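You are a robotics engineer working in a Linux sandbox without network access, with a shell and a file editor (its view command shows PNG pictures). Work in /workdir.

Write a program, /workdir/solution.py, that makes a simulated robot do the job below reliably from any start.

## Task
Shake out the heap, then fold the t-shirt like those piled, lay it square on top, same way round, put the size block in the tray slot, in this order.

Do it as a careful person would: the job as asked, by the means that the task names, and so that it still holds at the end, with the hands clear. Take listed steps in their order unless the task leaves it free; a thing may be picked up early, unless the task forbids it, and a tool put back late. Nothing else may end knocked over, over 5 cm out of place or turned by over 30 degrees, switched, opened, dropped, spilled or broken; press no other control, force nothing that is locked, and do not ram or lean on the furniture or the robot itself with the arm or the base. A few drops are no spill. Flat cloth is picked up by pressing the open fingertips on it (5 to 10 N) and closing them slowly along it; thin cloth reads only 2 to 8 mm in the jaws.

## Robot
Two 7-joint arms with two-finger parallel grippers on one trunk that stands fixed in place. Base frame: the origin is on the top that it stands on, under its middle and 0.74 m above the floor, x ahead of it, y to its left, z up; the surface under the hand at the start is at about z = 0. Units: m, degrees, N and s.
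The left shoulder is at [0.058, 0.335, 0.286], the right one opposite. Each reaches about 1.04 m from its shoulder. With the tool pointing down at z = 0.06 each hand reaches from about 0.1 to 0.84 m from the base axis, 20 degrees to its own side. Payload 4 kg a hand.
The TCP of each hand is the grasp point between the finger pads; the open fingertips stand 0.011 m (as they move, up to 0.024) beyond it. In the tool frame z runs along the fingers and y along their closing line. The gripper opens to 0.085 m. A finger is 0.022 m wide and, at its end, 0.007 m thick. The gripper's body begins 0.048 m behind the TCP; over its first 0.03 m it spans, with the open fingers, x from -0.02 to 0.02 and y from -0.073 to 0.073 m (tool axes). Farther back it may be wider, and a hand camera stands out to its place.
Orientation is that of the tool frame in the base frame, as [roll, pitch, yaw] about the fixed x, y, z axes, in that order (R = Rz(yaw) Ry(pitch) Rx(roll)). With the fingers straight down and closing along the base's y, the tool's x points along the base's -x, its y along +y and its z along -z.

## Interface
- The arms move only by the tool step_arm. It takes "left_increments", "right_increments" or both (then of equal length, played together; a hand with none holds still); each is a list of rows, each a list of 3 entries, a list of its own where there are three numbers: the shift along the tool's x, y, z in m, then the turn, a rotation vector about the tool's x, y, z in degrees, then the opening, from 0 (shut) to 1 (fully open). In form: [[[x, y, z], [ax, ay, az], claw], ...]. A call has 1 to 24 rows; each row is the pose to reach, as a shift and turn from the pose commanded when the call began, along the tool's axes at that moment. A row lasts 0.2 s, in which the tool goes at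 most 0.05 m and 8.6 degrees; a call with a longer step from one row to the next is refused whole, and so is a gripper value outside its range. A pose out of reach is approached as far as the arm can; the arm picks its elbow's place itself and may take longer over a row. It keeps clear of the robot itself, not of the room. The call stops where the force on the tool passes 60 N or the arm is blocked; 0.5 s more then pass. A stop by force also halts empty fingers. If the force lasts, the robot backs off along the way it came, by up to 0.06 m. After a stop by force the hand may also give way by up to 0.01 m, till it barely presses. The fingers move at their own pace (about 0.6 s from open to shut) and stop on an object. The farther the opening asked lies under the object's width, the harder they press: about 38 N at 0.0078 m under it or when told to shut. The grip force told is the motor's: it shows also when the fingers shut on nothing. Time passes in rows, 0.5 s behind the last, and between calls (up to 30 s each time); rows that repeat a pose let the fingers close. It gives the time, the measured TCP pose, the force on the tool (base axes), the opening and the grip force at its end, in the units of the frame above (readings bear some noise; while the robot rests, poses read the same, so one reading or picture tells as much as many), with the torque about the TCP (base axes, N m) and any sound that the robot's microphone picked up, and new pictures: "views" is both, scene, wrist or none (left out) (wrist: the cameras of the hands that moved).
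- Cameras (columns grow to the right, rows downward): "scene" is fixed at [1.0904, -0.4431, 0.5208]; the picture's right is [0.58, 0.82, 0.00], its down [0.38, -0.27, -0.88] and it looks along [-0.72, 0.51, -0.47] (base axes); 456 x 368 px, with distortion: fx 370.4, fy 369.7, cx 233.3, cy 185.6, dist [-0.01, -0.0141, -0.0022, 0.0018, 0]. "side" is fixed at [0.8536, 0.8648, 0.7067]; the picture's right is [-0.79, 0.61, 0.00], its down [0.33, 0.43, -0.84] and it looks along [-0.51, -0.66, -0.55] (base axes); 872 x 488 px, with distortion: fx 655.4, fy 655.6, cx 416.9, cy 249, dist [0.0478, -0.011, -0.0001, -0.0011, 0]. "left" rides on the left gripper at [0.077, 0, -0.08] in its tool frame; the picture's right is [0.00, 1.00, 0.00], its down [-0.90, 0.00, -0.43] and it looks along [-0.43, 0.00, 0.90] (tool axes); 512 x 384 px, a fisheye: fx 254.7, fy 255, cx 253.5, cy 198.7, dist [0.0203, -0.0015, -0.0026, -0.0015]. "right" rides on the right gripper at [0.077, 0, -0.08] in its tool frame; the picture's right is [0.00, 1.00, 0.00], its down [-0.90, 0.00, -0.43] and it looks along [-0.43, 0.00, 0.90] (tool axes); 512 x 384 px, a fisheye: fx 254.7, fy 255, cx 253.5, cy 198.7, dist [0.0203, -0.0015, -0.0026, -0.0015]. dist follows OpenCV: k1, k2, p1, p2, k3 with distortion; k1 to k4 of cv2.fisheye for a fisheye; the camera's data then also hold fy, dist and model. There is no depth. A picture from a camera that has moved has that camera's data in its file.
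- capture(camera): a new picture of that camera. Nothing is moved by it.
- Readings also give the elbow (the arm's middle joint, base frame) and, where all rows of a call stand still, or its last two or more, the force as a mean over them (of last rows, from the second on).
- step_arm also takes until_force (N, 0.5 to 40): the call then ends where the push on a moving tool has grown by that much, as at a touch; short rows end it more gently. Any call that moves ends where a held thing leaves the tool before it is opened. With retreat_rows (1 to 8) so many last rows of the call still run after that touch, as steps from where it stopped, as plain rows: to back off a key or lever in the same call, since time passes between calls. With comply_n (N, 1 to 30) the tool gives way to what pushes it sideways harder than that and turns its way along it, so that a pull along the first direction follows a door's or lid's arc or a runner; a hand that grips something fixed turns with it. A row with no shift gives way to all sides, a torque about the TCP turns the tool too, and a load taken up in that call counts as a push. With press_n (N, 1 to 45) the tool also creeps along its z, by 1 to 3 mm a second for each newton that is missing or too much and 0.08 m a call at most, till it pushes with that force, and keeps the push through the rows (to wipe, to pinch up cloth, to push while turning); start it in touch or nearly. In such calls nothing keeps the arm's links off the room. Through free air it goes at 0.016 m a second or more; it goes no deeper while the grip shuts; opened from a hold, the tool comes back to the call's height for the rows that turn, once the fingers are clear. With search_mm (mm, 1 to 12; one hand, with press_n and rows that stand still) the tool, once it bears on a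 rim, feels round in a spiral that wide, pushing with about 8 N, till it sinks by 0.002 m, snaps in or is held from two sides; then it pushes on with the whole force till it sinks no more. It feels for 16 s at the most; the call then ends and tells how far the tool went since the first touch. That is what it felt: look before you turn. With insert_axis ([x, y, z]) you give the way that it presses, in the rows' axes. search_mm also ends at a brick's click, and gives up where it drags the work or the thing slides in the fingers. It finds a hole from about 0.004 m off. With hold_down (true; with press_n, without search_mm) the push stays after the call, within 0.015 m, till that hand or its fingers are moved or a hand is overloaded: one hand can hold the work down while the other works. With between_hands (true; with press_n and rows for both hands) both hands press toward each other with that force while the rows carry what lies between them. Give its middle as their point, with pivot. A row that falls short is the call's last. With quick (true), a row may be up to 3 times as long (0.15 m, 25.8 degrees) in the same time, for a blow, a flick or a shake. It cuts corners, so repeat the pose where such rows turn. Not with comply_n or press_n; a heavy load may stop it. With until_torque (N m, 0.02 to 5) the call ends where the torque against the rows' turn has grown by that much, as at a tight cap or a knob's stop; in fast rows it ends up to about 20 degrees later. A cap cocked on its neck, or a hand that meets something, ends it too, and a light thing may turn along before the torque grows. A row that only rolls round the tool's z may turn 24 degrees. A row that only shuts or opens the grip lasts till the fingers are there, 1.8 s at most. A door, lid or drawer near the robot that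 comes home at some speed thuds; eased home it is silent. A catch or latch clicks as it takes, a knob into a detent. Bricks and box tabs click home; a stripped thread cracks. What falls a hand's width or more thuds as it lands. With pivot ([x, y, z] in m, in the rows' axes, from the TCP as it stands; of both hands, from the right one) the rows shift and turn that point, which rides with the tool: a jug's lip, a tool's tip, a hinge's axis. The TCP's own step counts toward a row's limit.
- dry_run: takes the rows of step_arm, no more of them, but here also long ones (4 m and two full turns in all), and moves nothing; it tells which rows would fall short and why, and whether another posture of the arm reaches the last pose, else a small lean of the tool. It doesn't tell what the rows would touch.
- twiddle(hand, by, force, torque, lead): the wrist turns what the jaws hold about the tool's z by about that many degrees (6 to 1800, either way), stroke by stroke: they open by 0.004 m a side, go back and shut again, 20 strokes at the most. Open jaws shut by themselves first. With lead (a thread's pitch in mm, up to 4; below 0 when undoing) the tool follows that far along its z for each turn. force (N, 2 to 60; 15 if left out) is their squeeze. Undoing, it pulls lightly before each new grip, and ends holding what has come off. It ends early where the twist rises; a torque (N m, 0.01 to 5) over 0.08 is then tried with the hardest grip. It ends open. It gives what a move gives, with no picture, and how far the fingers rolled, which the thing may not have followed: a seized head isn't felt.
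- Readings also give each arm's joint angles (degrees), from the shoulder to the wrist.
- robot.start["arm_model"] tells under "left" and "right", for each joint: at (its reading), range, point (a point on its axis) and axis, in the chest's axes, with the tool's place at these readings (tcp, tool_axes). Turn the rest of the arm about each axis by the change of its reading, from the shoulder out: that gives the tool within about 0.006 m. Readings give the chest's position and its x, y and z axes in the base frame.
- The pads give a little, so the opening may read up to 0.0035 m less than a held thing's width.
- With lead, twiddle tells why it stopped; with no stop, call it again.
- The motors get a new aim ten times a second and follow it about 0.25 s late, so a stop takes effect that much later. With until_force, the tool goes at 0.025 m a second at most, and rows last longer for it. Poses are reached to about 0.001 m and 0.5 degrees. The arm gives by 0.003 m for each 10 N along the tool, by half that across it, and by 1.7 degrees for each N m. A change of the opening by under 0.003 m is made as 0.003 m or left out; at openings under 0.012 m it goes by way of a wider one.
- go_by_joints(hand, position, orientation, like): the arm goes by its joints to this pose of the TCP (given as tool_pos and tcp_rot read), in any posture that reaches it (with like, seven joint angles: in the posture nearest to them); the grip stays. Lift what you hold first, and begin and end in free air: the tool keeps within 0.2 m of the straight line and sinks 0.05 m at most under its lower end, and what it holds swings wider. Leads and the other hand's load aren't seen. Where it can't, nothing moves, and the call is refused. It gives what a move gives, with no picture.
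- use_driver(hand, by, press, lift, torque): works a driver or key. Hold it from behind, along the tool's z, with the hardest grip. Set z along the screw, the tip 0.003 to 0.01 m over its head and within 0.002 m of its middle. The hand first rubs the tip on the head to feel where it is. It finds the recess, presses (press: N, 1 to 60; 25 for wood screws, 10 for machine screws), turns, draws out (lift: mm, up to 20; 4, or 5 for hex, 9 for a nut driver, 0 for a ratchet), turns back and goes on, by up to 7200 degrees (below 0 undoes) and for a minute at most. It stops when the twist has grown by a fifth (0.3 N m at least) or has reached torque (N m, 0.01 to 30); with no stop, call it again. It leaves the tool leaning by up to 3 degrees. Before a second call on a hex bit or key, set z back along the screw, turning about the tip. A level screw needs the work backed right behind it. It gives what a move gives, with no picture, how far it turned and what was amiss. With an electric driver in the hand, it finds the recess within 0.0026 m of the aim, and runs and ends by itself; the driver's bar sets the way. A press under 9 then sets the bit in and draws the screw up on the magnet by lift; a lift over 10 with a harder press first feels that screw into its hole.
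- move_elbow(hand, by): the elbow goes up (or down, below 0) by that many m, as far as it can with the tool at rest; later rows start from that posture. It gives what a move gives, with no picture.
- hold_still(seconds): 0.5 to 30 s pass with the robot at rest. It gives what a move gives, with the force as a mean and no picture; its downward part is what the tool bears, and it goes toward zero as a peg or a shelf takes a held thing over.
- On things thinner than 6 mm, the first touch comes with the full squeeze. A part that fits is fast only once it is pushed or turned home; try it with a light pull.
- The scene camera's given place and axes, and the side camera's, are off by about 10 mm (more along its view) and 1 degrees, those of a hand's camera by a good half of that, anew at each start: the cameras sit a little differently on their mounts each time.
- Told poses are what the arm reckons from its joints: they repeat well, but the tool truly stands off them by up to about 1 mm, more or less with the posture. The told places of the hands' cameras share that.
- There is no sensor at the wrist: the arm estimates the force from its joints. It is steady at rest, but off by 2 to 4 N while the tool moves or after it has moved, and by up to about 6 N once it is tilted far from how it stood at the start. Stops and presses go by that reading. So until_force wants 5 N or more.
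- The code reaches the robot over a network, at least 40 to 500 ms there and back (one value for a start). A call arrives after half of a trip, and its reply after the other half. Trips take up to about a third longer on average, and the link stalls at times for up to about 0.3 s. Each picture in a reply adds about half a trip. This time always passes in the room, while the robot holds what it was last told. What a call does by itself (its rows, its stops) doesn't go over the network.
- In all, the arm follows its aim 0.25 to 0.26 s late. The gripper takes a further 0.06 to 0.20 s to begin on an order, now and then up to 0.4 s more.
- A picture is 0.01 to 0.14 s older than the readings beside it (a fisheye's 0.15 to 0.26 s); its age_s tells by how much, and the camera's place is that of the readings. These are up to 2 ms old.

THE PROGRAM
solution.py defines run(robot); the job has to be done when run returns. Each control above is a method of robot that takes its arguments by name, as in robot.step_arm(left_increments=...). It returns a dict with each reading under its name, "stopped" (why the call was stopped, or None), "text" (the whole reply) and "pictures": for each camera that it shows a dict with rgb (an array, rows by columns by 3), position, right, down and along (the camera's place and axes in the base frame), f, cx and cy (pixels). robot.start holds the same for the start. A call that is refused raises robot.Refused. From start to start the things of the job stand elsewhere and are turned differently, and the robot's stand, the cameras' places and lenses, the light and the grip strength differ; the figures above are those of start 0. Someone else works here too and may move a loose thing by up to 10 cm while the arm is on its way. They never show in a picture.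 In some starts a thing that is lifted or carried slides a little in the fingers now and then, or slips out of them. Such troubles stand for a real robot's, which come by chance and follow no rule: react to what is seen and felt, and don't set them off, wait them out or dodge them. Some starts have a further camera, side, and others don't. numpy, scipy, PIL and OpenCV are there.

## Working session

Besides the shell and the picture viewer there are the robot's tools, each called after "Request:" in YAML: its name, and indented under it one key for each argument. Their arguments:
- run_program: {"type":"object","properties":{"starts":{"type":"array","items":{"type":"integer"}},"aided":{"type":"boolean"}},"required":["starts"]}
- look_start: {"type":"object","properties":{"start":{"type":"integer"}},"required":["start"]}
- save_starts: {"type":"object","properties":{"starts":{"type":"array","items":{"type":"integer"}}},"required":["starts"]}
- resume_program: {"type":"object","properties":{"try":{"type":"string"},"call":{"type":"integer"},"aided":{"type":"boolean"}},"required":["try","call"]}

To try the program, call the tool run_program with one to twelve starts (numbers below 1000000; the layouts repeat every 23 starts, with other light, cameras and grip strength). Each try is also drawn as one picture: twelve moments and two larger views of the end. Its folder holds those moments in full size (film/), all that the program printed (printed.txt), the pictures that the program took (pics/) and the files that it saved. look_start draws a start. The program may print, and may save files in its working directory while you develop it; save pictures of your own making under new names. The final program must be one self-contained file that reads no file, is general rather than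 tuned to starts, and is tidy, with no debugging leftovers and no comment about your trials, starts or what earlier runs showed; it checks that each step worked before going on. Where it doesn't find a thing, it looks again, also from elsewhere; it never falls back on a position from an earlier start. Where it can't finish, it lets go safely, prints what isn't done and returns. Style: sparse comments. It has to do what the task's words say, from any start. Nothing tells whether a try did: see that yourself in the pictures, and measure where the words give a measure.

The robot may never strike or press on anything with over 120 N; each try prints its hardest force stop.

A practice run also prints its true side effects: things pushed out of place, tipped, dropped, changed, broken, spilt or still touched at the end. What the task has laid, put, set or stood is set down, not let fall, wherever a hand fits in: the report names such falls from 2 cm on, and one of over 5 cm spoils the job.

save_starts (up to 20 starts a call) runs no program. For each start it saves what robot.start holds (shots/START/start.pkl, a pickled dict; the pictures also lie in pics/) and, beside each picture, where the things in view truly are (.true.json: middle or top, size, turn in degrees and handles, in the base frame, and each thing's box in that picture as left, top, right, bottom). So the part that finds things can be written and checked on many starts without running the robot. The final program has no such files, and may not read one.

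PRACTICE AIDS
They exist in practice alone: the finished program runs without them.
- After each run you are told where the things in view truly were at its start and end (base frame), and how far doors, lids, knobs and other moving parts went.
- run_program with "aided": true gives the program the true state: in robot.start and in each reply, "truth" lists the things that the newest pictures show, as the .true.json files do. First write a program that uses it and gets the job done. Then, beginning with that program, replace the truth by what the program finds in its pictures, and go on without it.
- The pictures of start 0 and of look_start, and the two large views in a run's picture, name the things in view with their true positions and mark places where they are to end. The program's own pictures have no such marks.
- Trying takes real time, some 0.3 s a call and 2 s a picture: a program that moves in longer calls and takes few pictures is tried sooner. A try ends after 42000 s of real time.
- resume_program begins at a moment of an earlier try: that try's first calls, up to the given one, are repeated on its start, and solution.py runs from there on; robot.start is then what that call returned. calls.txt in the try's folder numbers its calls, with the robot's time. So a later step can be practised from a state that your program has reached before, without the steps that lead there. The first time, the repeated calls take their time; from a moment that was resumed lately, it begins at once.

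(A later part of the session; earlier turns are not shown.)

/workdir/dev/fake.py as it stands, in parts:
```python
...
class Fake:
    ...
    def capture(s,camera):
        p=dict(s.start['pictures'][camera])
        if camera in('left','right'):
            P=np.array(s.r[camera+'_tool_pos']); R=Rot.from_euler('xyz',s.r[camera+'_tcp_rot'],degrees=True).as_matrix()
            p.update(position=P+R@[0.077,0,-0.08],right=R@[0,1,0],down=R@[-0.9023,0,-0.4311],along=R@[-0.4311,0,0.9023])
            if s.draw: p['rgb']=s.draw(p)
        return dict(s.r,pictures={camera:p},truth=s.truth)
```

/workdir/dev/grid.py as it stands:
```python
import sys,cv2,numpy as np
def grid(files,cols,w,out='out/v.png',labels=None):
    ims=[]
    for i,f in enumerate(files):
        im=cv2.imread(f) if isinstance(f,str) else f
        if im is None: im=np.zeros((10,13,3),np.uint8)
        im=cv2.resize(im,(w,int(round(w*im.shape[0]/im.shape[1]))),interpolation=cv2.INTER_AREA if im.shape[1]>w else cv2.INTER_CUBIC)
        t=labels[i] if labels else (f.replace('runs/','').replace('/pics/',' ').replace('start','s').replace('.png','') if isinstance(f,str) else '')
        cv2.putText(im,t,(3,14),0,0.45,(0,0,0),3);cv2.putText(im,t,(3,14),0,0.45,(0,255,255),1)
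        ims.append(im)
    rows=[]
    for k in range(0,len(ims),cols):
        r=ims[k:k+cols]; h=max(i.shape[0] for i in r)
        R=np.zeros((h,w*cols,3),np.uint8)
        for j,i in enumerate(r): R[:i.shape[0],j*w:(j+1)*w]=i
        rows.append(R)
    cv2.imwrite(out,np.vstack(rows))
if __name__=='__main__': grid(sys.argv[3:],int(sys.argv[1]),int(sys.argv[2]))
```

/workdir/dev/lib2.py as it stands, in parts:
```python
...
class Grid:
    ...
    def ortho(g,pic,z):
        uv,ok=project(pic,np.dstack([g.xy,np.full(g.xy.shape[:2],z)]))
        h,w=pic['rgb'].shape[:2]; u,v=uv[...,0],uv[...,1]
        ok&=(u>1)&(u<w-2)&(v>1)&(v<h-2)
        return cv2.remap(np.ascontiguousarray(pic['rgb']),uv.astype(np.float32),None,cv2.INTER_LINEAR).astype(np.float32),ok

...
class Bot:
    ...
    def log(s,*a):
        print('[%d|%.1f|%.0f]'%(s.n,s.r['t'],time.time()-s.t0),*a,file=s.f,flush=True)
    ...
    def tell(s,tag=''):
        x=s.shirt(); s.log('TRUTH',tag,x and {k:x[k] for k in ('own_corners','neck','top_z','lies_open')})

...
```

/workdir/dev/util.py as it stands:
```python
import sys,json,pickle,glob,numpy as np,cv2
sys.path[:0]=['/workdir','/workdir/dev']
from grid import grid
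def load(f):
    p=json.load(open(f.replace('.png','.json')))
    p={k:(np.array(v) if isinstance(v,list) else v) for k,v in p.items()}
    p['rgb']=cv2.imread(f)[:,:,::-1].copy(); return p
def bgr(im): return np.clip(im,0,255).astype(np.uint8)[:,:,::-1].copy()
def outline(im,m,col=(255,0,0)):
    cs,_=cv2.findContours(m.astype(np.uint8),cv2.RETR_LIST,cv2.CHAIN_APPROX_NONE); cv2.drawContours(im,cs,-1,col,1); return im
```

Request:
run_program:
  starts: [0,2,6,13,15,17,1,7,8,9,22,12]
  aided: true

```text
start 0: the program ran to its end; ended at 113 s after 46 calls; force stops 0; side effects: none; picture: runs/005_start0/film.png
truly, at the start (base frame, m): orange club t-shirt middle [0.277, 0.545, 0.034], its own corners (two of the hem, then the upper outer ends) [[0.254, 0.48, 0.002], [0.273, 0.532, 0.001], [0.375, 0.54, 0.001], [0.18, 0.517, 0.005]], the middle of its top edge [0.313, 0.63, 0.002], 21% lying open; size block middle [0.3, -0.134, 0.011], turned -12.0 degrees; tray slot top [0.703, -0.209, 0.004], turned 89.0 degrees; folded orange club t-shirt middle [0.54, -0.203, 0.035], turned 90.0 degrees; folded orange club t-shirt middle [0.546, -0.208, 0.014], turned 87.0 degrees; shirt tray middle [0.569, -0.206, 0.007], turned 89.0 degrees
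truly, at the end (base frame, m): orange club t-shirt middle [0.294, 0.234, 0.01], its own corners (two of the hem, then the upper outer ends) [[0.374, 0.213, 0.007], [0.518, 0.147, 0.008], [0.229, 0.004, 0.005], [0.224, 0.371, 0.026]], the middle of its top edge [0.214, 0.211, 0.002], 53% lying open; size block middle [0.3, -0.134, 0.011], turned -12.0 degrees; tray slot top [0.703, -0.209, 0.004], turned 89.0 degrees; green cloth middle [0.277, -0.35, 0.021], its own corners [[0.242, -0.266, 0.023], [0.369, -0.306, 0.003], [0.309, -0.326, 0.043], [0.184, -0.337, 0.001]], 30% lying open; folded orange club t-shirt middle [0.54, -0.203, 0.035], turned 90.0 degrees; folded orange club t-shirt middle [0.546, -0.208, 0.014], turned 87.0 degrees

start 2: the program ran to its end; ended at 109 s after 46 calls; force stops 0; side effects: none; picture: runs/005_start2/film.png
truly, at the start (base frame, m): orange club t-shirt middle [0.262, 0.543, 0.034], its own corners (two of the hem, then the upper outer ends) [[0.27, 0.474, 0.002], [0.264, 0.53, 0.001], [0.352, 0.582, 0.001], [0.188, 0.475, 0.005]], the middle of its top edge [0.257, 0.635, 0.002], 20% lying open; size block middle [0.325, -0.16, 0.011], turned 84.0 degrees; tray slot top [0.685, -0.224, 0.004], turned 83.0 degrees; folded orange club t-shirt middle [0.523, -0.201, 0.035], turned 84.0 degrees; folded orange club t-shirt middle [0.529, -0.207, 0.014], turned 82.0 degrees; shirt tray middle [0.553, -0.208, 0.007], turned 83.0 degrees
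truly, at the end (base frame, m): orange club t-shirt middle [0.337, 0.219, 0.006], its own corners (two of the hem, then the upper outer ends) [[0.545, 0.345, 0.002], [0.536, 0.059, 0.002], [0.217, 0.003, 0.007], [0.235, 0.372, 0.036]], the middle of its top edge [0.163, 0.24, 0.002], 82% lying open; size block middle [0.325, -0.16, 0.011], turned 84.0 degrees; tray slot top [0.685, -0.224, 0.004], turned 83.0 degrees; folded orange club t-shirt middle [0.523, -0.201, 0.035], turned 84.0 degrees; green cloth middle [0.277, -0.35, 0.021], its own corners [[0.242, -0.266, 0.023], [0.369, -0.306, 0.003], [0.309, -0.326, 0.043], [0.184, -0.337, 0.001]], 30% lying open; folded orange club t-shirt middle [0.529, -0.207, 0.014], turned 82.0 degrees; shirt tray middle [0.553, -0.208, 0.007], turned 83.0 degrees

start 6: the program ran to its end; ended at 104 s after 45 calls; force stops 0; side effects: none; picture: runs/005_start6/film.png
truly, at the start (base frame, m): orange club t-shirt middle [0.316, 0.339, 0.034], its own corners (two of the hem, then the upper outer ends) [[0.322, 0.27, 0.002], [0.318, 0.326, 0.001], [0.408, 0.375, 0.001], [0.239, 0.273, 0.005]], the middle of its top edge [0.314, 0.431, 0.002], 21% lying open; size block middle [0.304, -0.356, 0.011], turned 121.0 degrees; tray slot top [0.683, -0.419, 0.004], turned 89.0 degrees; folded orange club t-shirt middle [0.52, -0.414, 0.035], turned 91.0 degrees; folded orange club t-shirt middle [0.526, -0.42, 0.014], turned 88.0 degrees; shirt tray middle [0.55, -0.417, 0.007], turned 89.0 degrees
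truly, at the end (base frame, m): orange club t-shirt middle [0.264, 0.004, 0.016], its own corners (two of the hem, then the upper outer ends) [[0.194, -0.01, 0.008], [0.393, -0.109, 0.012], [0.241, -0.205, 0.013], [0.241, 0.187, 0.01]], the middle of its top edge [0.199, -0.034, 0.003], 34% lying open; size block middle [0.304, -0.356, 0.011], turned 121.0 degrees; tray slot top [0.683, -0.419, 0.004], turned 89.0 degrees; folded orange club t-shirt middle [0.52, -0.414, 0.035], turned 91.0 degrees; green cloth middle [0.277, -0.6, 0.021], its own corners [[0.242, -0.516, 0.023], [0.369, -0.556, 0.003], [0.309, -0.576, 0.043], [0.184, -0.587, 0.001]], 30% lying open; folded orange club t-shirt middle [0.526, -0.42, 0.014], turned 88.0 degrees; shirt tray middle [0.55, -0.417, 0.007], turned 89.0 degrees

start 13: the program ran to its end; ended at 117 s after 45 calls; force stops 0; side effects: none; picture: runs/005_start13/film.png
truly, at the start (base frame, m): orange club t-shirt middle [0.315, 0.38, 0.034], its own corners (two of the hem, then the upper outer ends) [[0.338, 0.315, 0.002], [0.32, 0.368, 0.001], [0.394, 0.438, 0.001], [0.258, 0.296, 0.005]], the middle of its top edge [0.289, 0.468, 0.002], 21% lying open; size block middle [0.299, -0.366, 0.011], turned 147.0 degrees; tray slot top [0.674, -0.344, 0.004], turned 90.0 degrees; folded orange club t-shirt middle [0.511, -0.342, 0.035], turned 92.0 degrees; folded orange club t-shirt middle [0.517, -0.348, 0.014], turned 89.0 degrees; shirt tray middle [0.541, -0.345, 0.007], turned 90.0 degrees
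truly, at the end (base frame, m): orange club t-shirt middle [0.309, 0.031, 0.007], its own corners (two of the hem, then the upper outer ends) [[0.528, 0.156, 0.002], [0.491, -0.153, 0.003], [0.274, -0.173, 0.009], [0.215, 0.282, 0.014]], the middle of its top edge [0.166, 0.039, 0.002], 80% lying open; size block middle [0.299, -0.366, 0.011], turned 147.0 degrees; tray slot top [0.674, -0.344, 0.004], turned 90.0 degrees; folded orange club t-shirt middle [0.511, -0.342, 0.035], turned 92.0 degrees; green cloth middle [0.277, -0.55, 0.021], its own corners [[0.242, -0.466, 0.023], [0.369, -0.506, 0.003], [0.309, -0.526, 0.043], [0.184, -0.537, 0.001]], 30% lying open; folded orange club t-shirt middle [0.517, -0.348, 0.014], turned 89.0 degrees; shirt tray middle [0.541, -0.345, 0.007], turned 90.0 degrees

start 15: the program ran to its end; ended at 113 s after 46 calls; force stops 0; side effects: none; picture: runs/005_start15/film.png
truly, at the start (base frame, m): orange club t-shirt middle [0.629, 0.521, 0.034], its own corners (two of the hem, then the upper outer ends) [[0.584, 0.469, 0.002], [0.621, 0.511, 0.001], [0.718, 0.48, 0.001], [0.528, 0.53, 0.005]], the middle of its top edge [0.693, 0.586, 0.002], 21% lying open; size block middle [0.093, -0.069, 0.011], turned -110.0 degrees; tray slot top [0.362, -0.316, 0.004], turned 46.0 degrees; folded orange club t-shirt middle [0.247, -0.199, 0.035], turned 47.0 degrees; folded orange club t-shirt middle [0.248, -0.208, 0.014], turned 44.0 degrees; shirt tray middle [0.267, -0.222, 0.007], turned 46.0 degrees
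truly, at the end (base frame, m): orange club t-shirt middle [0.34, 0.299, 0.009], its own corners (two of the hem, then the upper outer ends) [[0.559, 0.379, 0.015], [0.537, 0.151, 0.01], [0.212, 0.091, 0.009], [0.23, 0.39, 0.018]], the middle of its top edge [0.193, 0.317, 0.002], 73% lying open; size block middle [0.093, -0.069, 0.011], turned -110.0 degrees; tray slot top [0.362, -0.316, 0.004], turned 46.0 degrees; folded orange club t-shirt middle [0.247, -0.199, 0.035], turned 47.0 degrees; shirt tray middle [0.267, -0.222, 0.007], turned 46.0 degrees; folded orange club t-shirt middle [0.248, -0.208, 0.014], turned 44.0 degrees

start 17: the program ran to its end; ended at 108 s after 46 calls; force stops 0; side effects: none; picture: runs/005_start17/film.png
truly, at the start (base frame, m): orange club t-shirt middle [0.292, 0.557, 0.034], its own corners (two of the hem, then the upper outer ends) [[0.302, 0.489, 0.002], [0.295, 0.544, 0.001], [0.38, 0.599, 0.001], [0.22, 0.486, 0.005]], the middle of its top edge [0.283, 0.648, 0.002], 21% lying open; size block middle [0.3, -0.187, 0.011], turned -56.0 degrees; tray slot top [0.695, -0.196, 0.004], turned 87.0 degrees; folded orange club t-shirt middle [0.532, -0.183, 0.035], turned 88.0 degrees; folded orange club t-shirt middle [0.538, -0.189, 0.014], turned 85.0 degrees
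truly, at the end (base frame, m): orange club t-shirt middle [0.397, 0.175, 0.009], its own corners (two of the hem, then the upper outer ends) [[0.199, 0.299, 0.008], [0.215, 0.123, 0.006], [0.464, 0.143, 0.001], [0.508, 0.325, 0.009]], the middle of its top edge [0.572, 0.098, 0.002], 63% lying open; size block middle [0.3, -0.187, 0.011], turned -56.0 degrees; tray slot top [0.695, -0.196, 0.004], turned 87.0 degrees; green cloth middle [0.277, -0.35, 0.021], its own corners [[0.242, -0.266, 0.023], [0.369, -0.306, 0.003], [0.309, -0.326, 0.043], [0.184, -0.337, 0.001]], 30% lying open; folded orange club t-shirt middle [0.532, -0.183, 0.035], turned 88.0 degrees; folded orange club t-shirt middle [0.538, -0.189, 0.014], turned 85.0 degrees; shirt tray middle [0.562, -0.188, 0.007], turned 87.0 degrees

start 1: the program ran to its end; ended at 140 s after 53 calls; force stops 0; side effects: none; picture: runs/005_start1/film.png
truly, at the start (base frame, m): orange club t-shirt middle [0.186, 0.61, 0.034], its own corners (two of the hem, then the upper outer ends) [[0.182, 0.541, 0.002], [0.186, 0.596, 0.001], [0.281, 0.632, 0.001], [0.101, 0.555, 0.005]], the middle of its top edge [0.197, 0.701, 0.002], 21% lying open; size block middle [0.302, -0.176, 0.011], turned 18.0 degrees; tray slot top [0.678, -0.126, 0.004], turned 100.0 degrees; folded orange club t-shirt middle [0.517, -0.151, 0.035], turned 101.0 degrees; folded orange club t-shirt middle [0.524, -0.155, 0.014], turned 99.0 degrees
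truly, at the end (base frame, m): orange club t-shirt middle [0.388, 0.279, 0.004], its own corners (two of the hem, then the upper outer ends) [[0.615, 0.155, 0.011], [0.6, 0.447, 0.011], [0.283, 0.505, 0.007], [0.315, 0.113, 0.005]], the middle of its top edge [0.198, 0.26, 0.002], 92% lying open; size block middle [0.302, -0.176, 0.011], turned 18.0 degrees; tray slot top [0.678, -0.126, 0.004], turned 100.0 degrees; folded orange club t-shirt middle [0.517, -0.151, 0.035], turned 101.0 degrees; green cloth middle [0.277, -0.35, 0.021], its own corners [[0.242, -0.266, 0.023], [0.369, -0.306, 0.003], [0.309, -0.326, 0.043], [0.184, -0.337, 0.001]], 30% lying open; folded orange club t-shirt middle [0.524, -0.155, 0.014], turned 99.0 degrees; shirt tray middle [0.547, -0.149, 0.007], turned 100.0 degrees

start 7: the program ran to its end; ended at 128 s after 53 calls; force stops 0; side effects: none; picture: runs/005_start7/film.png
truly, at the start (base frame, m): orange club t-shirt middle [0.241, 0.311, 0.034], its own corners (two of the hem, then the upper outer ends) [[0.245, 0.242, 0.002], [0.243, 0.298, 0.001], [0.334, 0.344, 0.001], [0.163, 0.248, 0.005]], the middle of its top edge [0.242, 0.403, 0.002], 21% lying open; size block middle [0.247, -0.489, 0.011], turned 22.0 degrees; tray slot top [0.615, -0.452, 0.004], turned 92.0 degrees; green cloth middle [0.227, -0.65, 0.021], its own corners [[0.192, -0.566, 0.023], [0.319, -0.606, 0.003], [0.259, -0.626, 0.043], [0.134, -0.637, 0.001]], 30% lying open; folded orange club t-shirt middle [0.452, -0.456, 0.035], turned 94.0 degrees; folded orange club t-shirt middle [0.458, -0.461, 0.014], turned 91.0 degrees; shirt tray middle [0.482, -0.458, 0.007], turned 92.0 degrees
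truly, at the end (base frame, m): orange club t-shirt middle [0.337, -0.08, 0.008], its own corners (two of the hem, then the upper outer ends) [[0.498, 0.11, 0.012], [0.205, 0.163, 0.002], [0.344, -0.112, 0.001], [0.536, -0.228, 0.005]], the middle of its top edge [0.326, -0.193, 0.002], 69% lying open; size block middle [0.247, -0.489, 0.011], turned 22.0 degrees; tray slot top [0.615, -0.452, 0.004], turned 92.0 degrees; folded orange club t-shirt middle [0.452, -0.456, 0.035], turned 94.0 degrees; folded orange club t-shirt middle [0.458, -0.461, 0.014], turned 91.0 degrees; shirt tray middle [0.482, -0.458, 0.007], turned 92.0 degrees; green cloth middle [0.227, -0.65, 0.021], its own corners [[0.192, -0.566, 0.023], [0.319, -0.606, 0.003], [0.259, -0.626, 0.043], [0.134, -0.637, 0.001]], 30% lying open

start 8: the program ran to its end; ended at 126 s after 52 calls; force stops 0; side effects: none; picture: runs/005_start8/film.png
truly, at the start (base frame, m): orange club t-shirt middle [0.214, 0.46, 0.034], its own corners (two of the hem, then the upper outer ends) [[0.199, 0.393, 0.002], [0.212, 0.447, 0.001], [0.312, 0.466, 0.001], [0.121, 0.421, 0.005]], the middle of its top edge [0.24, 0.548, 0.002], 21% lying open; size block middle [0.297, -0.241, 0.011], turned 8.0 degrees; tray slot top [0.688, -0.251, 0.004], turned 95.0 degrees; folded orange club t-shirt middle [0.525, -0.261, 0.035], turned 96.0 degrees; folded orange club t-shirt middle [0.531, -0.266, 0.014], turned 93.0 degrees
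truly, at the end (base frame, m): orange club t-shirt middle [0.386, 0.162, 0.005], its own corners (two of the hem, then the upper outer ends) [[0.62, 0.046, 0.003], [0.588, 0.343, 0.008], [0.289, 0.325, 0.001], [0.356, -0.008, 0.024]], the middle of its top edge [0.201, 0.134, 0.002], 89% lying open; size block middle [0.297, -0.241, 0.011], turned 8.0 degrees; tray slot top [0.688, -0.251, 0.004], turned 95.0 degrees; folded orange club t-shirt middle [0.525, -0.261, 0.035], turned 96.0 degrees; green cloth middle [0.277, -0.45, 0.021], its own corners [[0.242, -0.366, 0.023], [0.369, -0.406, 0.003], [0.309, -0.426, 0.043], [0.184, -0.437, 0.001]], 30% lying open; folded orange club t-shirt middle [0.531, -0.266, 0.014], turned 93.0 degrees; shirt tray middle [0.555, -0.261, 0.007], turned 95.0 degrees

start 9: the program ran to its end; ended at 118 s after 52 calls; force stops 0; side effects: none; picture: runs/005_start9/film.png
truly, at the start (base frame, m): orange club t-shirt middle [0.56, 0.573, 0.034], its own corners (two of the hem, then the upper outer ends) [[0.519, 0.517, 0.002], [0.553, 0.561, 0.001], [0.653, 0.539, 0.001], [0.459, 0.574, 0.005]], the middle of its top edge [0.619, 0.643, 0.002], 21% lying open; size block middle [0.087, -0.055, 0.011], turned 45.0 degrees; tray slot top [0.371, -0.261, 0.004], turned 50.0 degrees; folded orange club t-shirt middle [0.247, -0.154, 0.035], turned 52.0 degrees; folded orange club t-shirt middle [0.249, -0.163, 0.014], turned 49.0 degrees; shirt tray middle [0.268, -0.176, 0.007], turned 50.0 degrees
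truly, at the end (base frame, m): orange club t-shirt middle [0.318, 0.212, 0.012], its own corners (two of the hem, then the upper outer ends) [[0.228, 0.174, 0.007], [0.217, 0.444, 0.003], [0.336, 0.197, 0.001], [0.538, 0.163, 0.006]], the middle of its top edge [0.341, 0.124, 0.002], 44% lying open; size block middle [0.087, -0.055, 0.011], turned 45.0 degrees; tray slot top [0.371, -0.261, 0.004], turned 50.0 degrees; folded orange club t-shirt middle [0.247, -0.154, 0.035], turned 52.0 degrees; shirt tray middle [0.268, -0.176, 0.007], turned 50.0 degrees; folded orange club t-shirt middle [0.249, -0.163, 0.014], turned 49.0 degrees

start 22: the program ran to its end; ended at 142 s after 53 calls; force stops 0; side effects: none; picture: runs/005_start22/film.png
truly, at the start (base frame, m): orange club t-shirt middle [0.24, 0.625, 0.034], its own corners (two of the hem, then the upper outer ends) [[0.263, 0.56, 0.002], [0.245, 0.613, 0.001], [0.319, 0.683, 0.001], [0.182, 0.542, 0.005]], the middle of its top edge [0.215, 0.713, 0.002], 21% lying open; size block middle [0.254, -0.059, 0.011], turned -41.0 degrees; tray slot top [0.635, -0.102, 0.004], turned 93.0 degrees; folded orange club t-shirt middle [0.472, -0.106, 0.035], turned 94.0 degrees; folded orange club t-shirt middle [0.478, -0.111, 0.014], turned 91.0 degrees; shirt tray middle [0.502, -0.108, 0.007], turned 93.0 degrees
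truly, at the end (base frame, m): orange club t-shirt middle [0.371, 0.296, 0.005], its own corners (two of the hem, then the upper outer ends) [[0.596, 0.16, 0.012], [0.583, 0.442, 0.026], [0.28, 0.47, 0.001], [0.292, 0.144, 0.001]], the middle of its top edge [0.179, 0.277, 0.002], 87% lying open; size block middle [0.254, -0.059, 0.011], turned -41.0 degrees; tray slot top [0.635, -0.102, 0.004], turned 93.0 degrees; folded orange club t-shirt middle [0.472, -0.106, 0.035], turned 94.0 degrees; green cloth middle [0.227, -0.3, 0.021], its own corners [[0.192, -0.216, 0.023], [0.319, -0.256, 0.003], [0.259, -0.276, 0.043], [0.134, -0.287, 0.001]], 30% lying open; folded orange club t-shirt middle [0.478, -0.111, 0.014], turned 91.0 degrees; shirt tray middle [0.502, -0.108, 0.007], turned 93.0 degrees

start 12: the program ran to its end; ended at 141 s after 53 calls; force stops 0; side effects: none; picture: runs/005_start12/film.png
truly, at the start (base frame, m): orange club t-shirt middle [0.305, 0.288, 0.034], its own corners (two of the hem, then the upper outer ends) [[0.305, 0.218, 0.002], [0.306, 0.274, 0.001], [0.398, 0.316, 0.001], [0.223, 0.227, 0.005]], the middle of its top edge [0.309, 0.379, 0.002], 21% lying open; size block middle [0.317, -0.425, 0.011], turned 71.0 degrees; tray slot top [0.685, -0.483, 0.004], turned 92.0 degrees; folded orange club t-shirt middle [0.522, -0.485, 0.035], turned 93.0 degrees; folded orange club t-shirt middle [0.528, -0.49, 0.014], turned 90.0 degrees; shirt tray middle [0.552, -0.487, 0.007], turned 92.0 degrees
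truly, at the end (base frame, m): orange club t-shirt middle [0.364, 0.0, 0.01], its own corners (two of the hem, then the upper outer ends) [[0.539, -0.167, 0.002], [0.545, 0.132, 0.002], [0.208, 0.186, 0.006], [0.209, -0.185, 0.001]], the middle of its top edge [0.282, 0.003, 0.002], 66% lying open; size block middle [0.317, -0.425, 0.011], turned 71.0 degrees; tray slot top [0.685, -0.483, 0.004], turned 92.0 degrees; folded orange club t-shirt middle [0.522, -0.485, 0.035], turned 93.0 degrees; folded orange club t-shirt middle [0.528, -0.49, 0.014], turned 90.0 degrees; green cloth middle [0.277, -0.65, 0.021], its own corners [[0.242, -0.566, 0.023], [0.369, -0.606, 0.003], [0.309, -0.626, 0.043], [0.184, -0.637, 0.001]], 30% lying open; shirt tray middle [0.552, -0.487, 0.007], turned 92.0 degrees
truly, parts that move: flat brown box right lid wing turns from 90 (shut) to 0 (open) degrees: 0 at the start, 0 to 0 on the way, 0 at the end; flat brown box right side turns from 90 (shut) to 0 (open) degrees: 0 at the start, 0 to 0 on the way, 0 at the end
```

```bash
cd /workdir; ls runs/005_start0; for s in 0 2 6 13 15 17 1 7 8 9 22 12; do tail -1 runs/005_start$s/log.txt | cut -c1-20; done | tr '\n' ' '; cat > dev/v5.py <<'E'
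from util import *
import lib2 as S
for name,ks in (('a',[0,2,6,13,15,17]),('b',[1,7,8,9,22,12])):
  ims=[];lab=[]
  for k in ks:
    sh=pickle.load(open(f'runs/005_start{k}/shots.pkl','rb'))
    yc=float([l for l in open(f'runs/005_start{k}/log.txt') if ' yc ' in l][0].split()[-1])
    L=[s for s in sh if s['cam'] in S.HANDS and s['tag'] in('trail','second','round0','round1')]
    for s in L:
        g=S.Grid(0.12,0.74,yc-0.31,yc+0.31,0.0017)
        im=bgr(g.ortho(s['pic'],0.006)[0])
        x=[x for x in s['truth'] if x['name']=='orange club t-shirt'][0]
        for p,t in zip(x['own_corners']+[x['neck']],['H','h','S','s','N']):
            u=((np.array(p[:2])-g.o)/g.res)[::-1].astype(int); cv2.circle(im,tuple(u.tolist()),2,(255,0,0),-1); cv2.putText(im,t,(int(u[0])+3,int(u[1])),0,0.45,(255,0,0),1)
        ims.append(im); lab.append(f"{k} {s['tag']} {x['lies_open']}")
  grid(ims,4 if name=='a' else 5,340,f'out/{name}.png',lab)
E
python3 dev/v5.py
```

```text
calls.txt
film
film.png
log.txt
pics
printed.txt
shots.pkl
solution.py
[46|112.3|3906] TRUT [46|108.5|3442] TRUT [45|102.9|3894] TRUT [45|115.8|3834] TRUT [46|112.6|3668] TRUT [46|107.8|3593] TRUT [53|138.4|3911] TRUT [53|127.6|4185] TRUT [52|124.8|3403] TRUT [52|117.6|3627] TRUT [53|140.5|3998] TRUT [53|139.2|4011] TRUT 
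```

View /workdir/out/a.png

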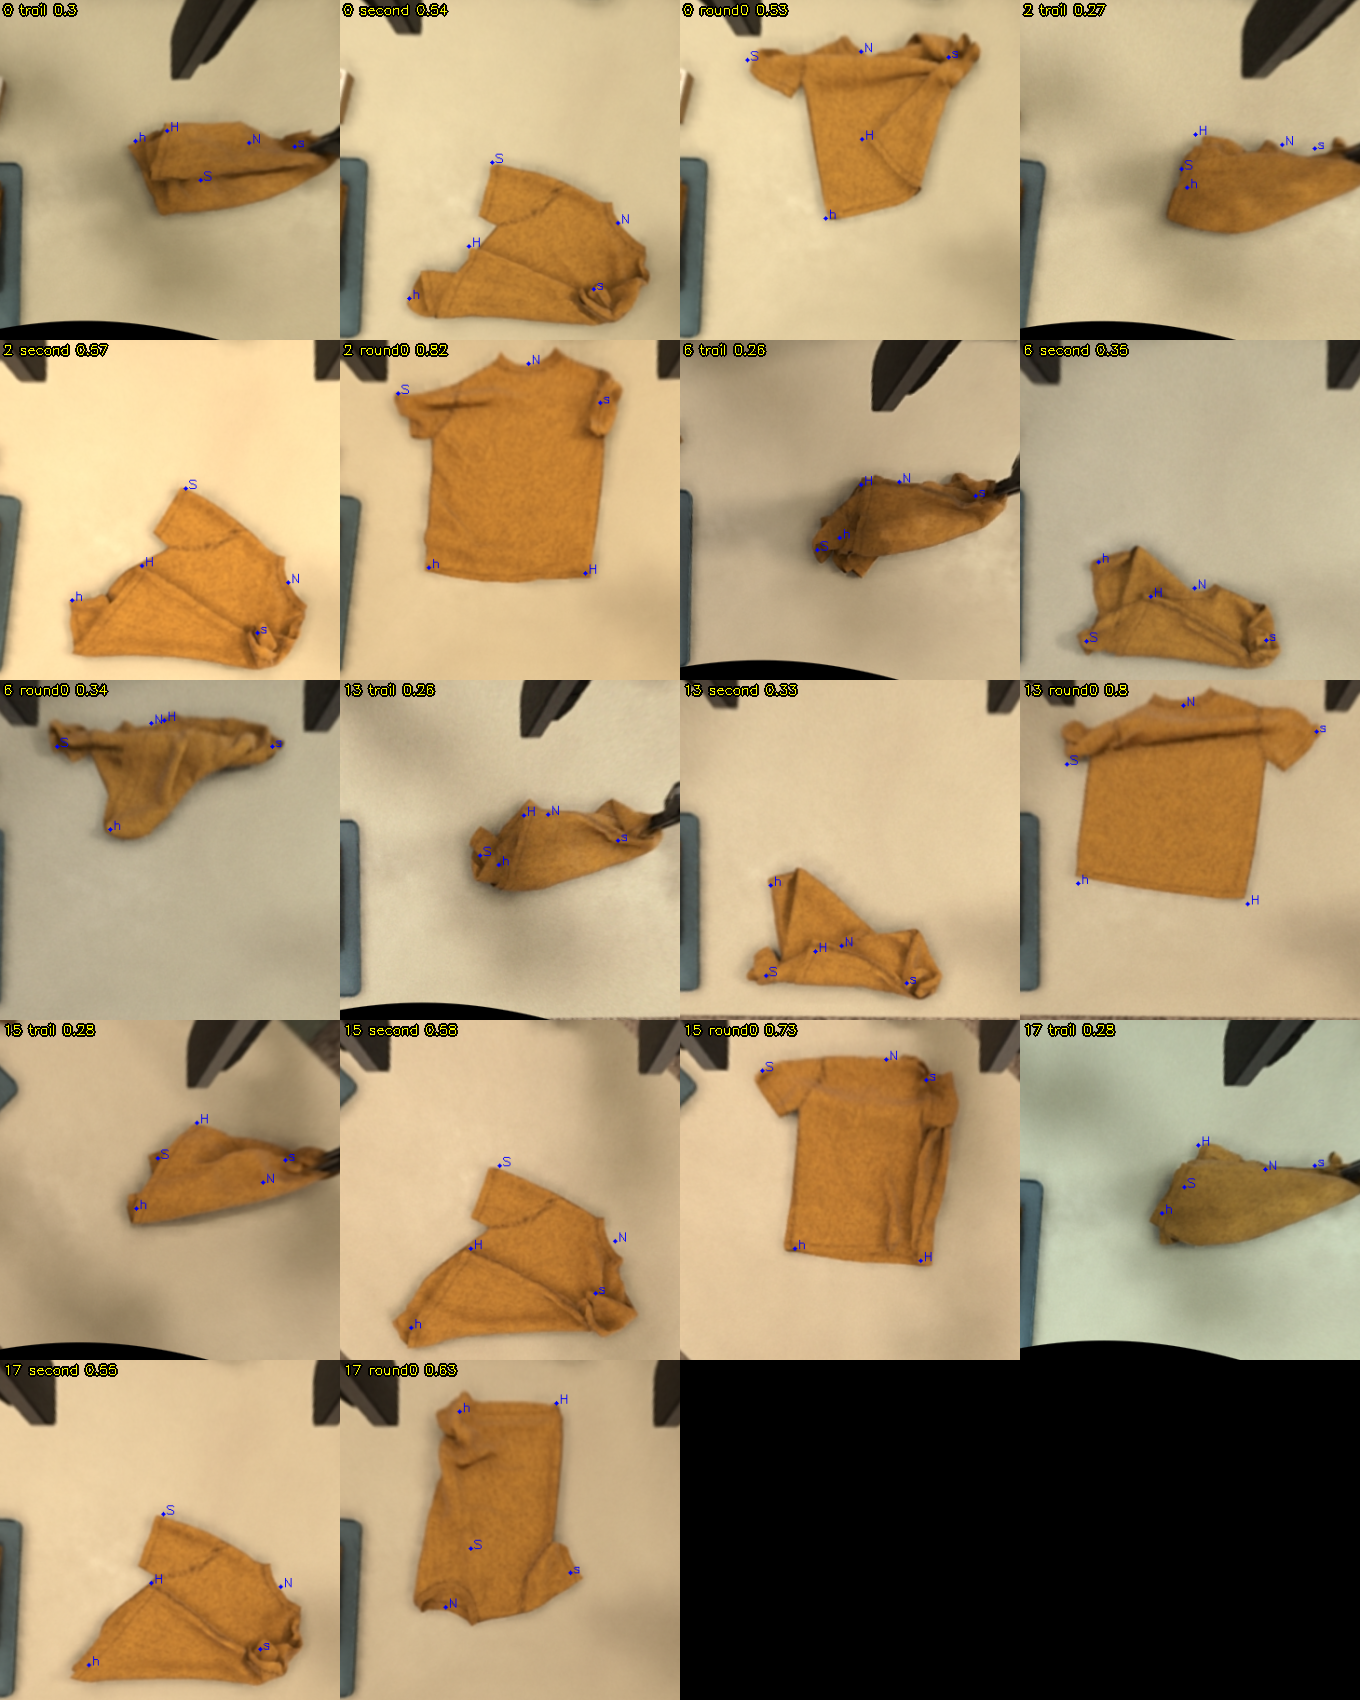

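View /workdir/out/b.png

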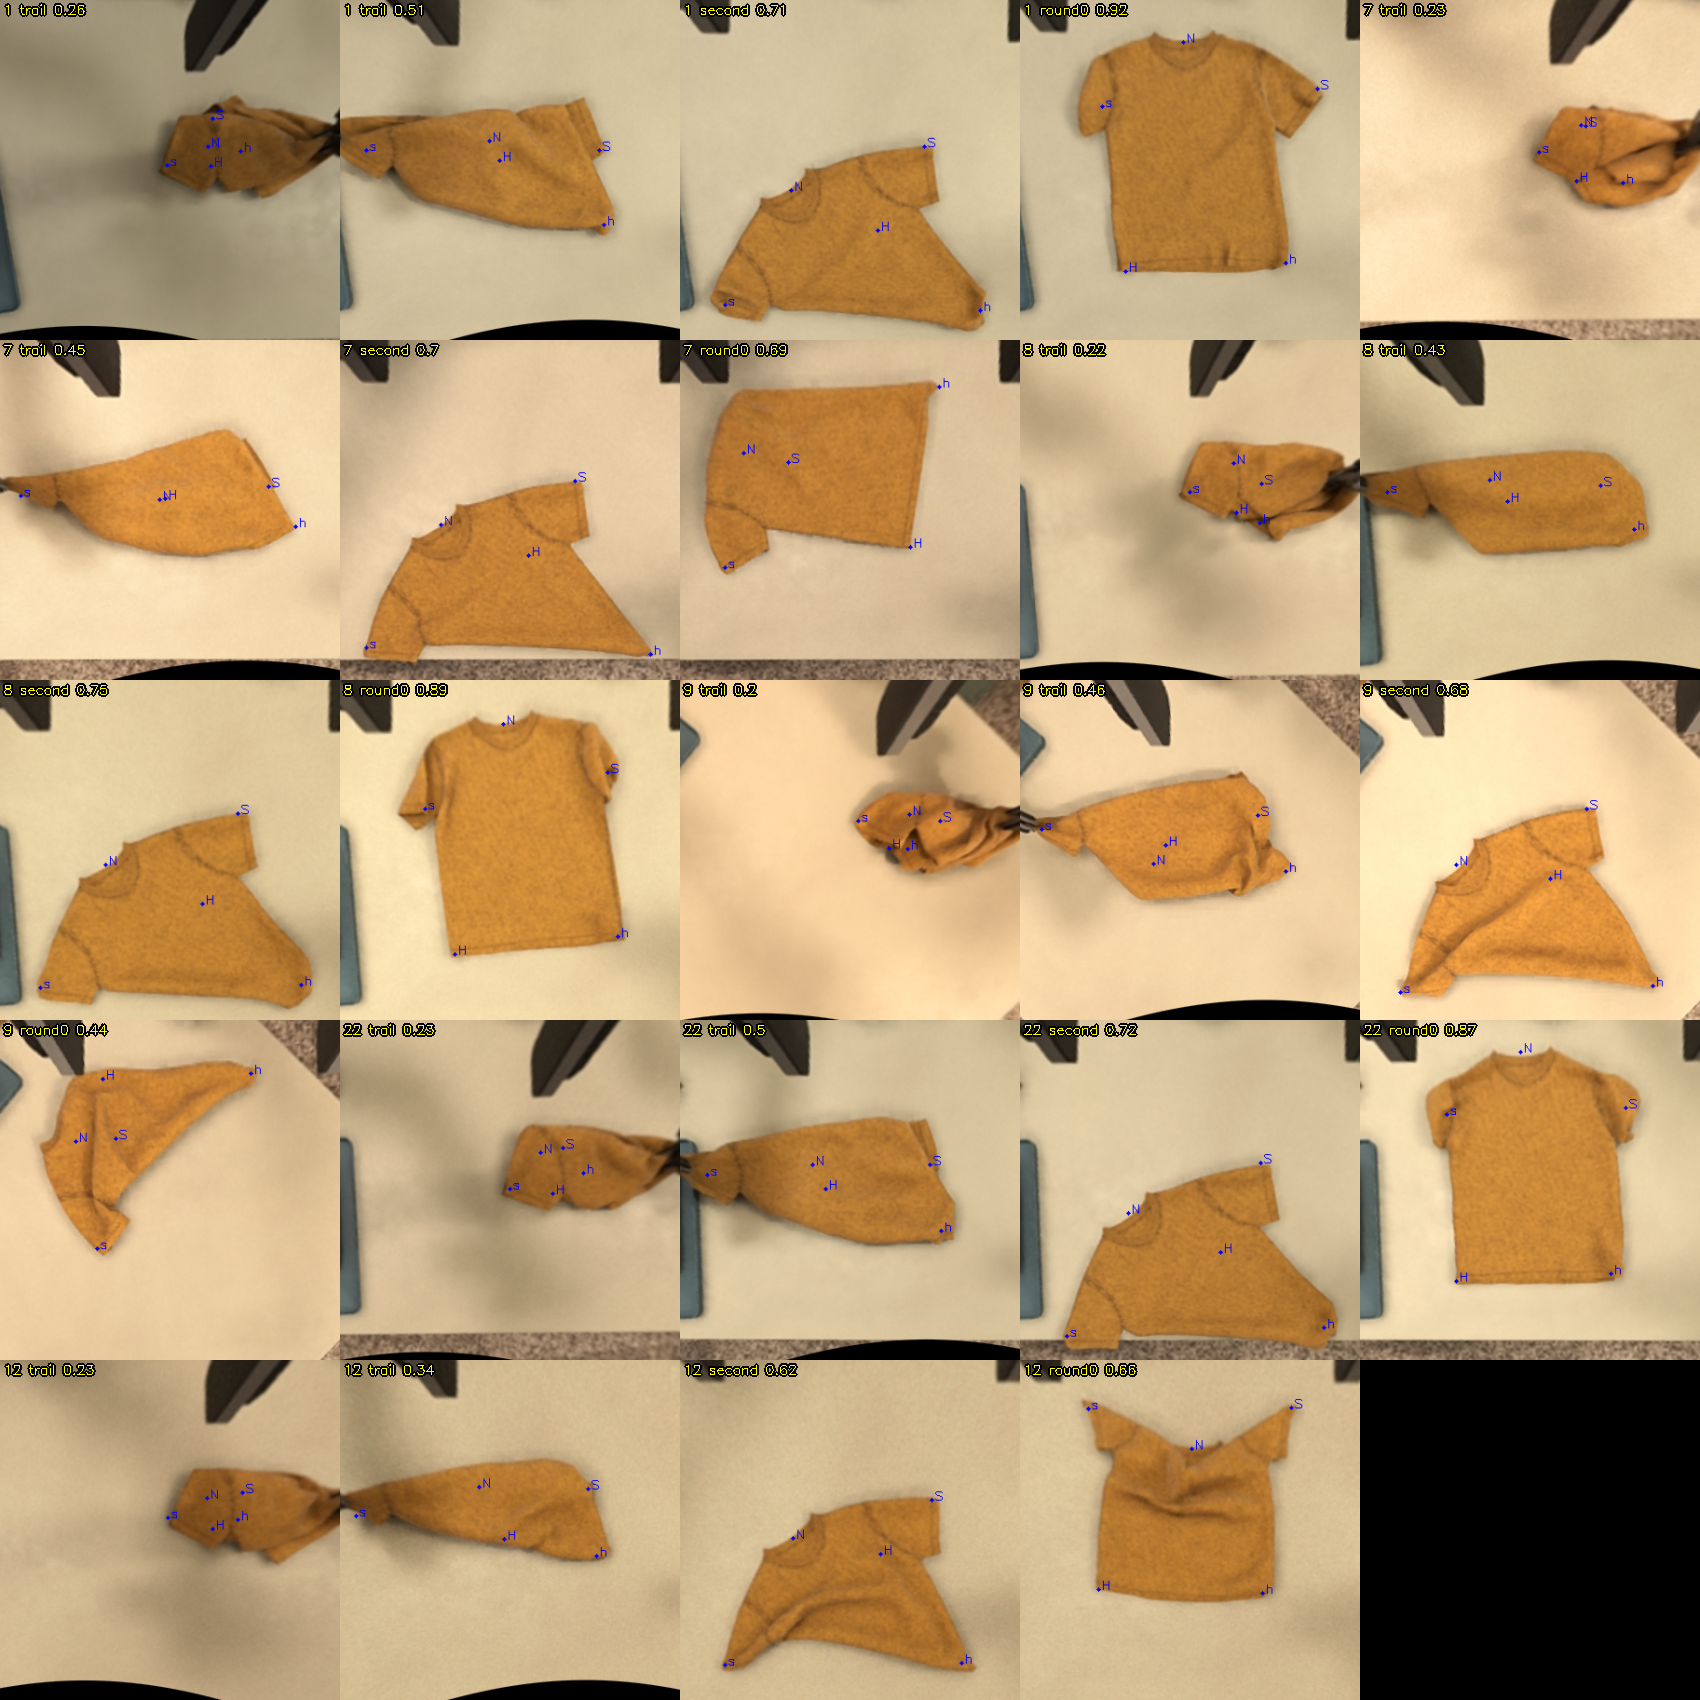

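```bash
cd /workdir; grep -v "^   " runs/005_start1/log.txt | grep -v TRUTH | cut -c1-110 | tr '\n' ';' | sed 's/  */ /g'; echo; for s in 0 2 6 13 15 17 1 7 8 9 22 12; do echo "== $s"; grep -A3 -E "stretch" runs/005_start$s/log.txt | sed 's/ j \[.*//; s/stopped in row/st/' | grep -v '^--' | sed -E 's/\[[-0-9., ]*\] F/F/' | cut -c1-90 | tr '\n' ' ' | sed 's/  */ /g'; echo; done; grep -h -E "out of reach|stopped" runs/005_start*/log.txt | grep -v stretch | cut -c1-230 | head -12
cat > solution.py <<'E'
import time
def run(robot):
    print(time.time())
    for i in range(8): robot.capture(camera='scene')
    print(time.time(), list(robot.start['pictures']))
E
```

```text
[1|7.6|13] joints right ;[2|16.2|29] joints left ;[4|16.2|34] yc 0.27213676627886696;[5|19.7|39] survey(6) ;[8|24.2|53] survey(8) ;[11|26.9|62] park(3) ;[12|28.8|66] over(4) ;[13|32.5|150] grab(5) ;[14|37.0|313] hang(7) ;[16|41.4|476] trail(11) ;[17|41.4|491] tip [0.43 0.25790147] 0.25635733268687155;[18|44.2|609] over(3) ;[19|46.6|781] down(4) ;[20|59.1|1558] pinch(7) ;[21|62.3|1707] let go(5) ;[22|65.6|1837] hang(9) ;[24|70.8|2018] trail(15) ;[25|70.8|2035] tip [0.52181818 0.45371252] 0.4593971556003287;[26|73.0|2108] over(2) ;[27|74.7|2178] down(4) ;[28|78.2|2333] pinch(7) ;[29|81.2|2463] lift(6) ;[30|83.5|2550] stretch(7) stopped in row 4 (right hand): the force on the tool changed by as much as was asked;[30|83.5|2550] dist 0.46191146489785856;[31|88.2|2708] shake(12) ;[35|94.7|2955] lay(14) ;[36|97.7|3038] release(5) ;[37|100.8|3048] clear(5) ;[39|100.8|3055] pair [array([0.41 , 0.27613677]), array([0.546 , 0.07813677])] 0.24020824298928653;[40|105.3|3067] over(7) ;[41|107.8|3084] down(4) ;[42|115.8|3407] pinch(7) ;[43|118.6|3501] lift(7) ;[44|121.2|3580] stretch(6) stopped in row 5 (right hand): the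 force on the tool changed by as much as was aske;[44|121.2|3580] dist 0.24290232026362948;[45|125.7|3702] shake(11) ;[49|132.2|3866] lay(15) ;[50|135.3|3897] release(5) ;[51|138.4|3905] clear(6) ;
== 0
[23|58.7|1802] stretch(7) st 4 (left hand): the force on the tool changed by as much as wa l F [-0.7, 0.4, 0.0] w 0.0048 37.1 r F [0.1, 1.1, 0.8] w 0.004 37.8 [23|58.7|1802] dist 0.3100047423901663 [37|98.0|3438] stretch(12) st 6 (right hand): the force on the tool changed by as much as l F [-1.2, -4.4, -1.7] w 0.0053 37.7 r F [1.1, 3.3, 1.1] w 0.0033 15.0 [37|98.0|3438] dist 0.36540480017768323 
== 2
[23|57.0|1612] stretch(7) st 4 (right hand): the force on the tool changed by as much as w l F [-1.1, -2.5, 0.5] w 0.0072 15.1 r F [1.7, 0.1, -2.2] w 0.0032 26.8 [23|57.0|1612] dist 0.3075115112480781 [37|92.9|2928] stretch(12) st 5 (right hand): the force on the tool changed by as much as l F [0.9, -2.9, 0.0] w 0.004 6.9 r F [-0.9, 3.1, -0.7] w 0.0036 26.3 [37|92.9|2928] dist 0.348012622066146 
== 6
[36|89.3|3461] stretch(10) st 4 (left hand): the force on the tool changed by as much as w l F [-0.7, -2.9, -0.5] w 0.0061 24.4 r F [-0.1, 2.5, 1.0] w 0.0061 21.5 [36|89.3|3461] dist 0.36480317046510935 
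== 13
[36|98.4|3334] stretch(14) st 10 (right hand): the force on the tool changed by as much as l F [0.4, -2.8, -0.7] w 0.0036 6.4 r F [-1.3, 2.9, 0.7] w 0.0063 12.0 [36|98.4|3334] dist 0.4012027540270838 
== 15
[23|57.7|1652] stretch(7) st 4 (left hand): the force on the tool changed by as much as wa l F [-1.1, -1.4, 1.2] w 0.0038 23.7 r F [1.3, 1.2, -0.2] w 0.0053 24.2 [23|57.7|1652] dist 0.326303060916302 [37|97.5|3214] stretch(12) st 3 (left hand): the force on the tool changed by as much as w l F [-0.8, -2.2, 0.5] w 0.0059 8.8 r F [1.0, 3.3, -0.6] w 0.0032 24.1 [37|97.5|3214] dist 0.3009108598972618 
== 17
[23|61.9|1894] stretch(7) st 4 (left hand): the force on the tool changed by as much as wa l F [-1.1, -1.5, 2.7] w 0.0065 13.8 r F [-0.8, 2.8, -0.1] w 0.0043 8.0 [23|61.9|1894] dist 0.3323061452770871 [37|94.6|3167] stretch(9) st 2 (right hand): the force on the tool changed by as much as w l F [0.3, -3.7, 0.8] w 0.0036 6.6 r F [-1.2, 4.4, 1.3] w 0.0079 15.7 [37|94.6|3167] dist 0.17452570524226355 
== 1
[30|83.5|2550] stretch(7) st 4 (right hand): the force on the tool changed by as much as w l F [-1.9, -2.6, -0.2] w 0.0044 15.6 r F [-0.3, 3.1, 0.8] w 0.0032 7.7 [30|83.5|2550] dist 0.46191146489785856 [44|121.2|3580] stretch(6) st 5 (right hand): the force on the tool changed by as much as l F [-1.9, -2.8, 0.4] w 0.002 25.4 r F [0.9, 3.9, 1.5] w 0.0024 12.6 [44|121.2|3580] dist 0.24290232026362948 
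== 7
[30|76.0|2726] stretch(7) st 6 (right hand): the force on the tool changed by as much as w l F [-0.9, -3.9, -1.5] w 0.0024 11.1 r F [-0.6, 4.1, -0.1] w 0.0033 43.6 [30|76.0|2726] dist 0.5124028737713574 [44|112.4|3941] stretch(8) st 7 (right hand): the force on the tool changed by as much as l F [-0.3, -2.7, -1.8] w 0.0036 14.0 r F [-0.4, 3.1, -0.6] w 0.0036 14.2 [44|112.4|3941] dist 0.3026030068055783 
== 8
[43|108.9|2991] stretch(6) st 5 (right hand): the force on the tool changed by as much as l F [-0.7, -1.8, 2.6] w 0.004 11.6 r F [1.1, 2.6, 0.3] w 0.0024 9.0 [43|108.9|2991] dist 0.23210103133466162 
== 9
[43|104.3|3198] stretch(8) st 5 (right hand): the force on the tool changed by as much as l F [-0.2, -4.0, 0.0] w 0.0048 24.6 r F [-2.5, 5.8, -1.4] w 0.0053 40.7 [43|104.3|3198] dist 0.2667027380406402 
== 22
[30|85.8|2656] stretch(7) st 4 (right hand): the force on the tool changed by as much as w l F [-0.5, -2.7, -3.0] w 0.0048 37.2 r F [-1.8, 2.3, -0.8] w 0.0037 10.6 [30|85.8|2656] dist 0.4630028364305949 [44|123.5|3665] stretch(6) st 4 (right hand): the force on the tool changed by as much as l F [0.1, -0.6, -3.5] w 0.0033 37.9 r F [-0.6, 1.0, -0.1] w 0.0033 37.7 [44|123.5|3665] dist 0.21970404669091426 
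== 12
[30|83.7|2503] stretch(7) st 2 (right hand): the force on the tool changed by as much as w l F [-0.7, -1.3, 0.6] w 0.004 39.3 r F [-0.5, -2.5, -0.4] w 0.0036 26.0 [30|83.7|2503] dist 0.3973015576294917 [44|122.8|3699] stretch(9) st 2 (right hand): the force on the tool changed by as much as l F [0.9, 0.6, 1.5] w 0.004 9.2 r F [-1.9, -0.3, 0.7] w 0.0036 40.0 [44|122.8|3699] dist 0.3507073508847646 
```

Request:
resume_program:
  try: "005_start1"
  call: 2

```text
start 1: the program ran to its end; ended at 21 s after 8 calls; force stops 0; side effects: none; picture: runs/006_start1/film.png
truly, at the start (base frame, m): orange club t-shirt middle [0.186, 0.61, 0.034], its own corners (two of the hem, then the upper outer ends) [[0.182, 0.541, 0.002], [0.186, 0.596, 0.001], [0.281, 0.632, 0.001], [0.101, 0.555, 0.005]], the middle of its top edge [0.197, 0.701, 0.002], 21% lying open; size block middle [0.302, -0.176, 0.011], turned 18.0 degrees; tray slot top [0.678, -0.126, 0.004], turned 100.0 degrees; folded orange club t-shirt middle [0.517, -0.151, 0.035], turned 101.0 degrees; folded orange club t-shirt middle [0.524, -0.155, 0.014], turned 99.0 degrees
truly, at the end (base frame, m): orange club t-shirt middle [0.186, 0.61, 0.034], its own corners (two of the hem, then the upper outer ends) [[0.182, 0.541, 0.002], [0.186, 0.596, 0.001], [0.281, 0.632, 0.001], [0.101, 0.555, 0.005]], the middle of its top edge [0.197, 0.701, 0.002], 21% lying open; size block middle [0.302, -0.176, 0.011], turned 18.0 degrees; tray slot top [0.678, -0.126, 0.004], turned 100.0 degrees; folded orange club t-shirt middle [0.517, -0.151, 0.035], turned 101.0 degrees; folded orange club t-shirt middle [0.524, -0.155, 0.014], turned 99.0 degrees; shirt tray middle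 [0.547, -0.149, 0.007], turned 100.0 degrees
1798585435.9362376
1798585458.0503001 []
```

Request:
resume_program:
  try: "005_start8"
  call: 2

```text
start 8: the program ran to its end; ended at 21 s after 8 calls; force stops 0; side effects: none; picture: runs/007_start8/film.png
truly, at the start (base frame, m): orange club t-shirt middle [0.214, 0.46, 0.034], its own corners (two of the hem, then the upper outer ends) [[0.199, 0.393, 0.002], [0.212, 0.447, 0.001], [0.312, 0.466, 0.001], [0.121, 0.421, 0.005]], the middle of its top edge [0.24, 0.548, 0.002], 21% lying open; size block middle [0.297, -0.241, 0.011], turned 8.0 degrees; tray slot top [0.688, -0.251, 0.004], turned 95.0 degrees; folded orange club t-shirt middle [0.525, -0.261, 0.035], turned 96.0 degrees; folded orange club t-shirt middle [0.531, -0.266, 0.014], turned 93.0 degrees
truly, at the end (base frame, m): orange club t-shirt middle [0.214, 0.46, 0.034], its own corners (two of the hem, then the upper outer ends) [[0.199, 0.393, 0.002], [0.212, 0.447, 0.001], [0.312, 0.466, 0.001], [0.121, 0.421, 0.005]], the middle of its top edge [0.24, 0.548, 0.002], 21% lying open; size block middle [0.297, -0.241, 0.011], turned 8.0 degrees; tray slot top [0.688, -0.251, 0.004], turned 95.0 degrees; folded orange club t-shirt middle [0.525, -0.261, 0.035], turned 96.0 degrees; folded orange club t-shirt middle [0.531, -0.266, 0.014], turned 93.0 degrees; shirt tray middle [0.555, -0.261, 0.007], turned 95.0 degrees
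1798585582.9870198
1798585600.0081522 []
```

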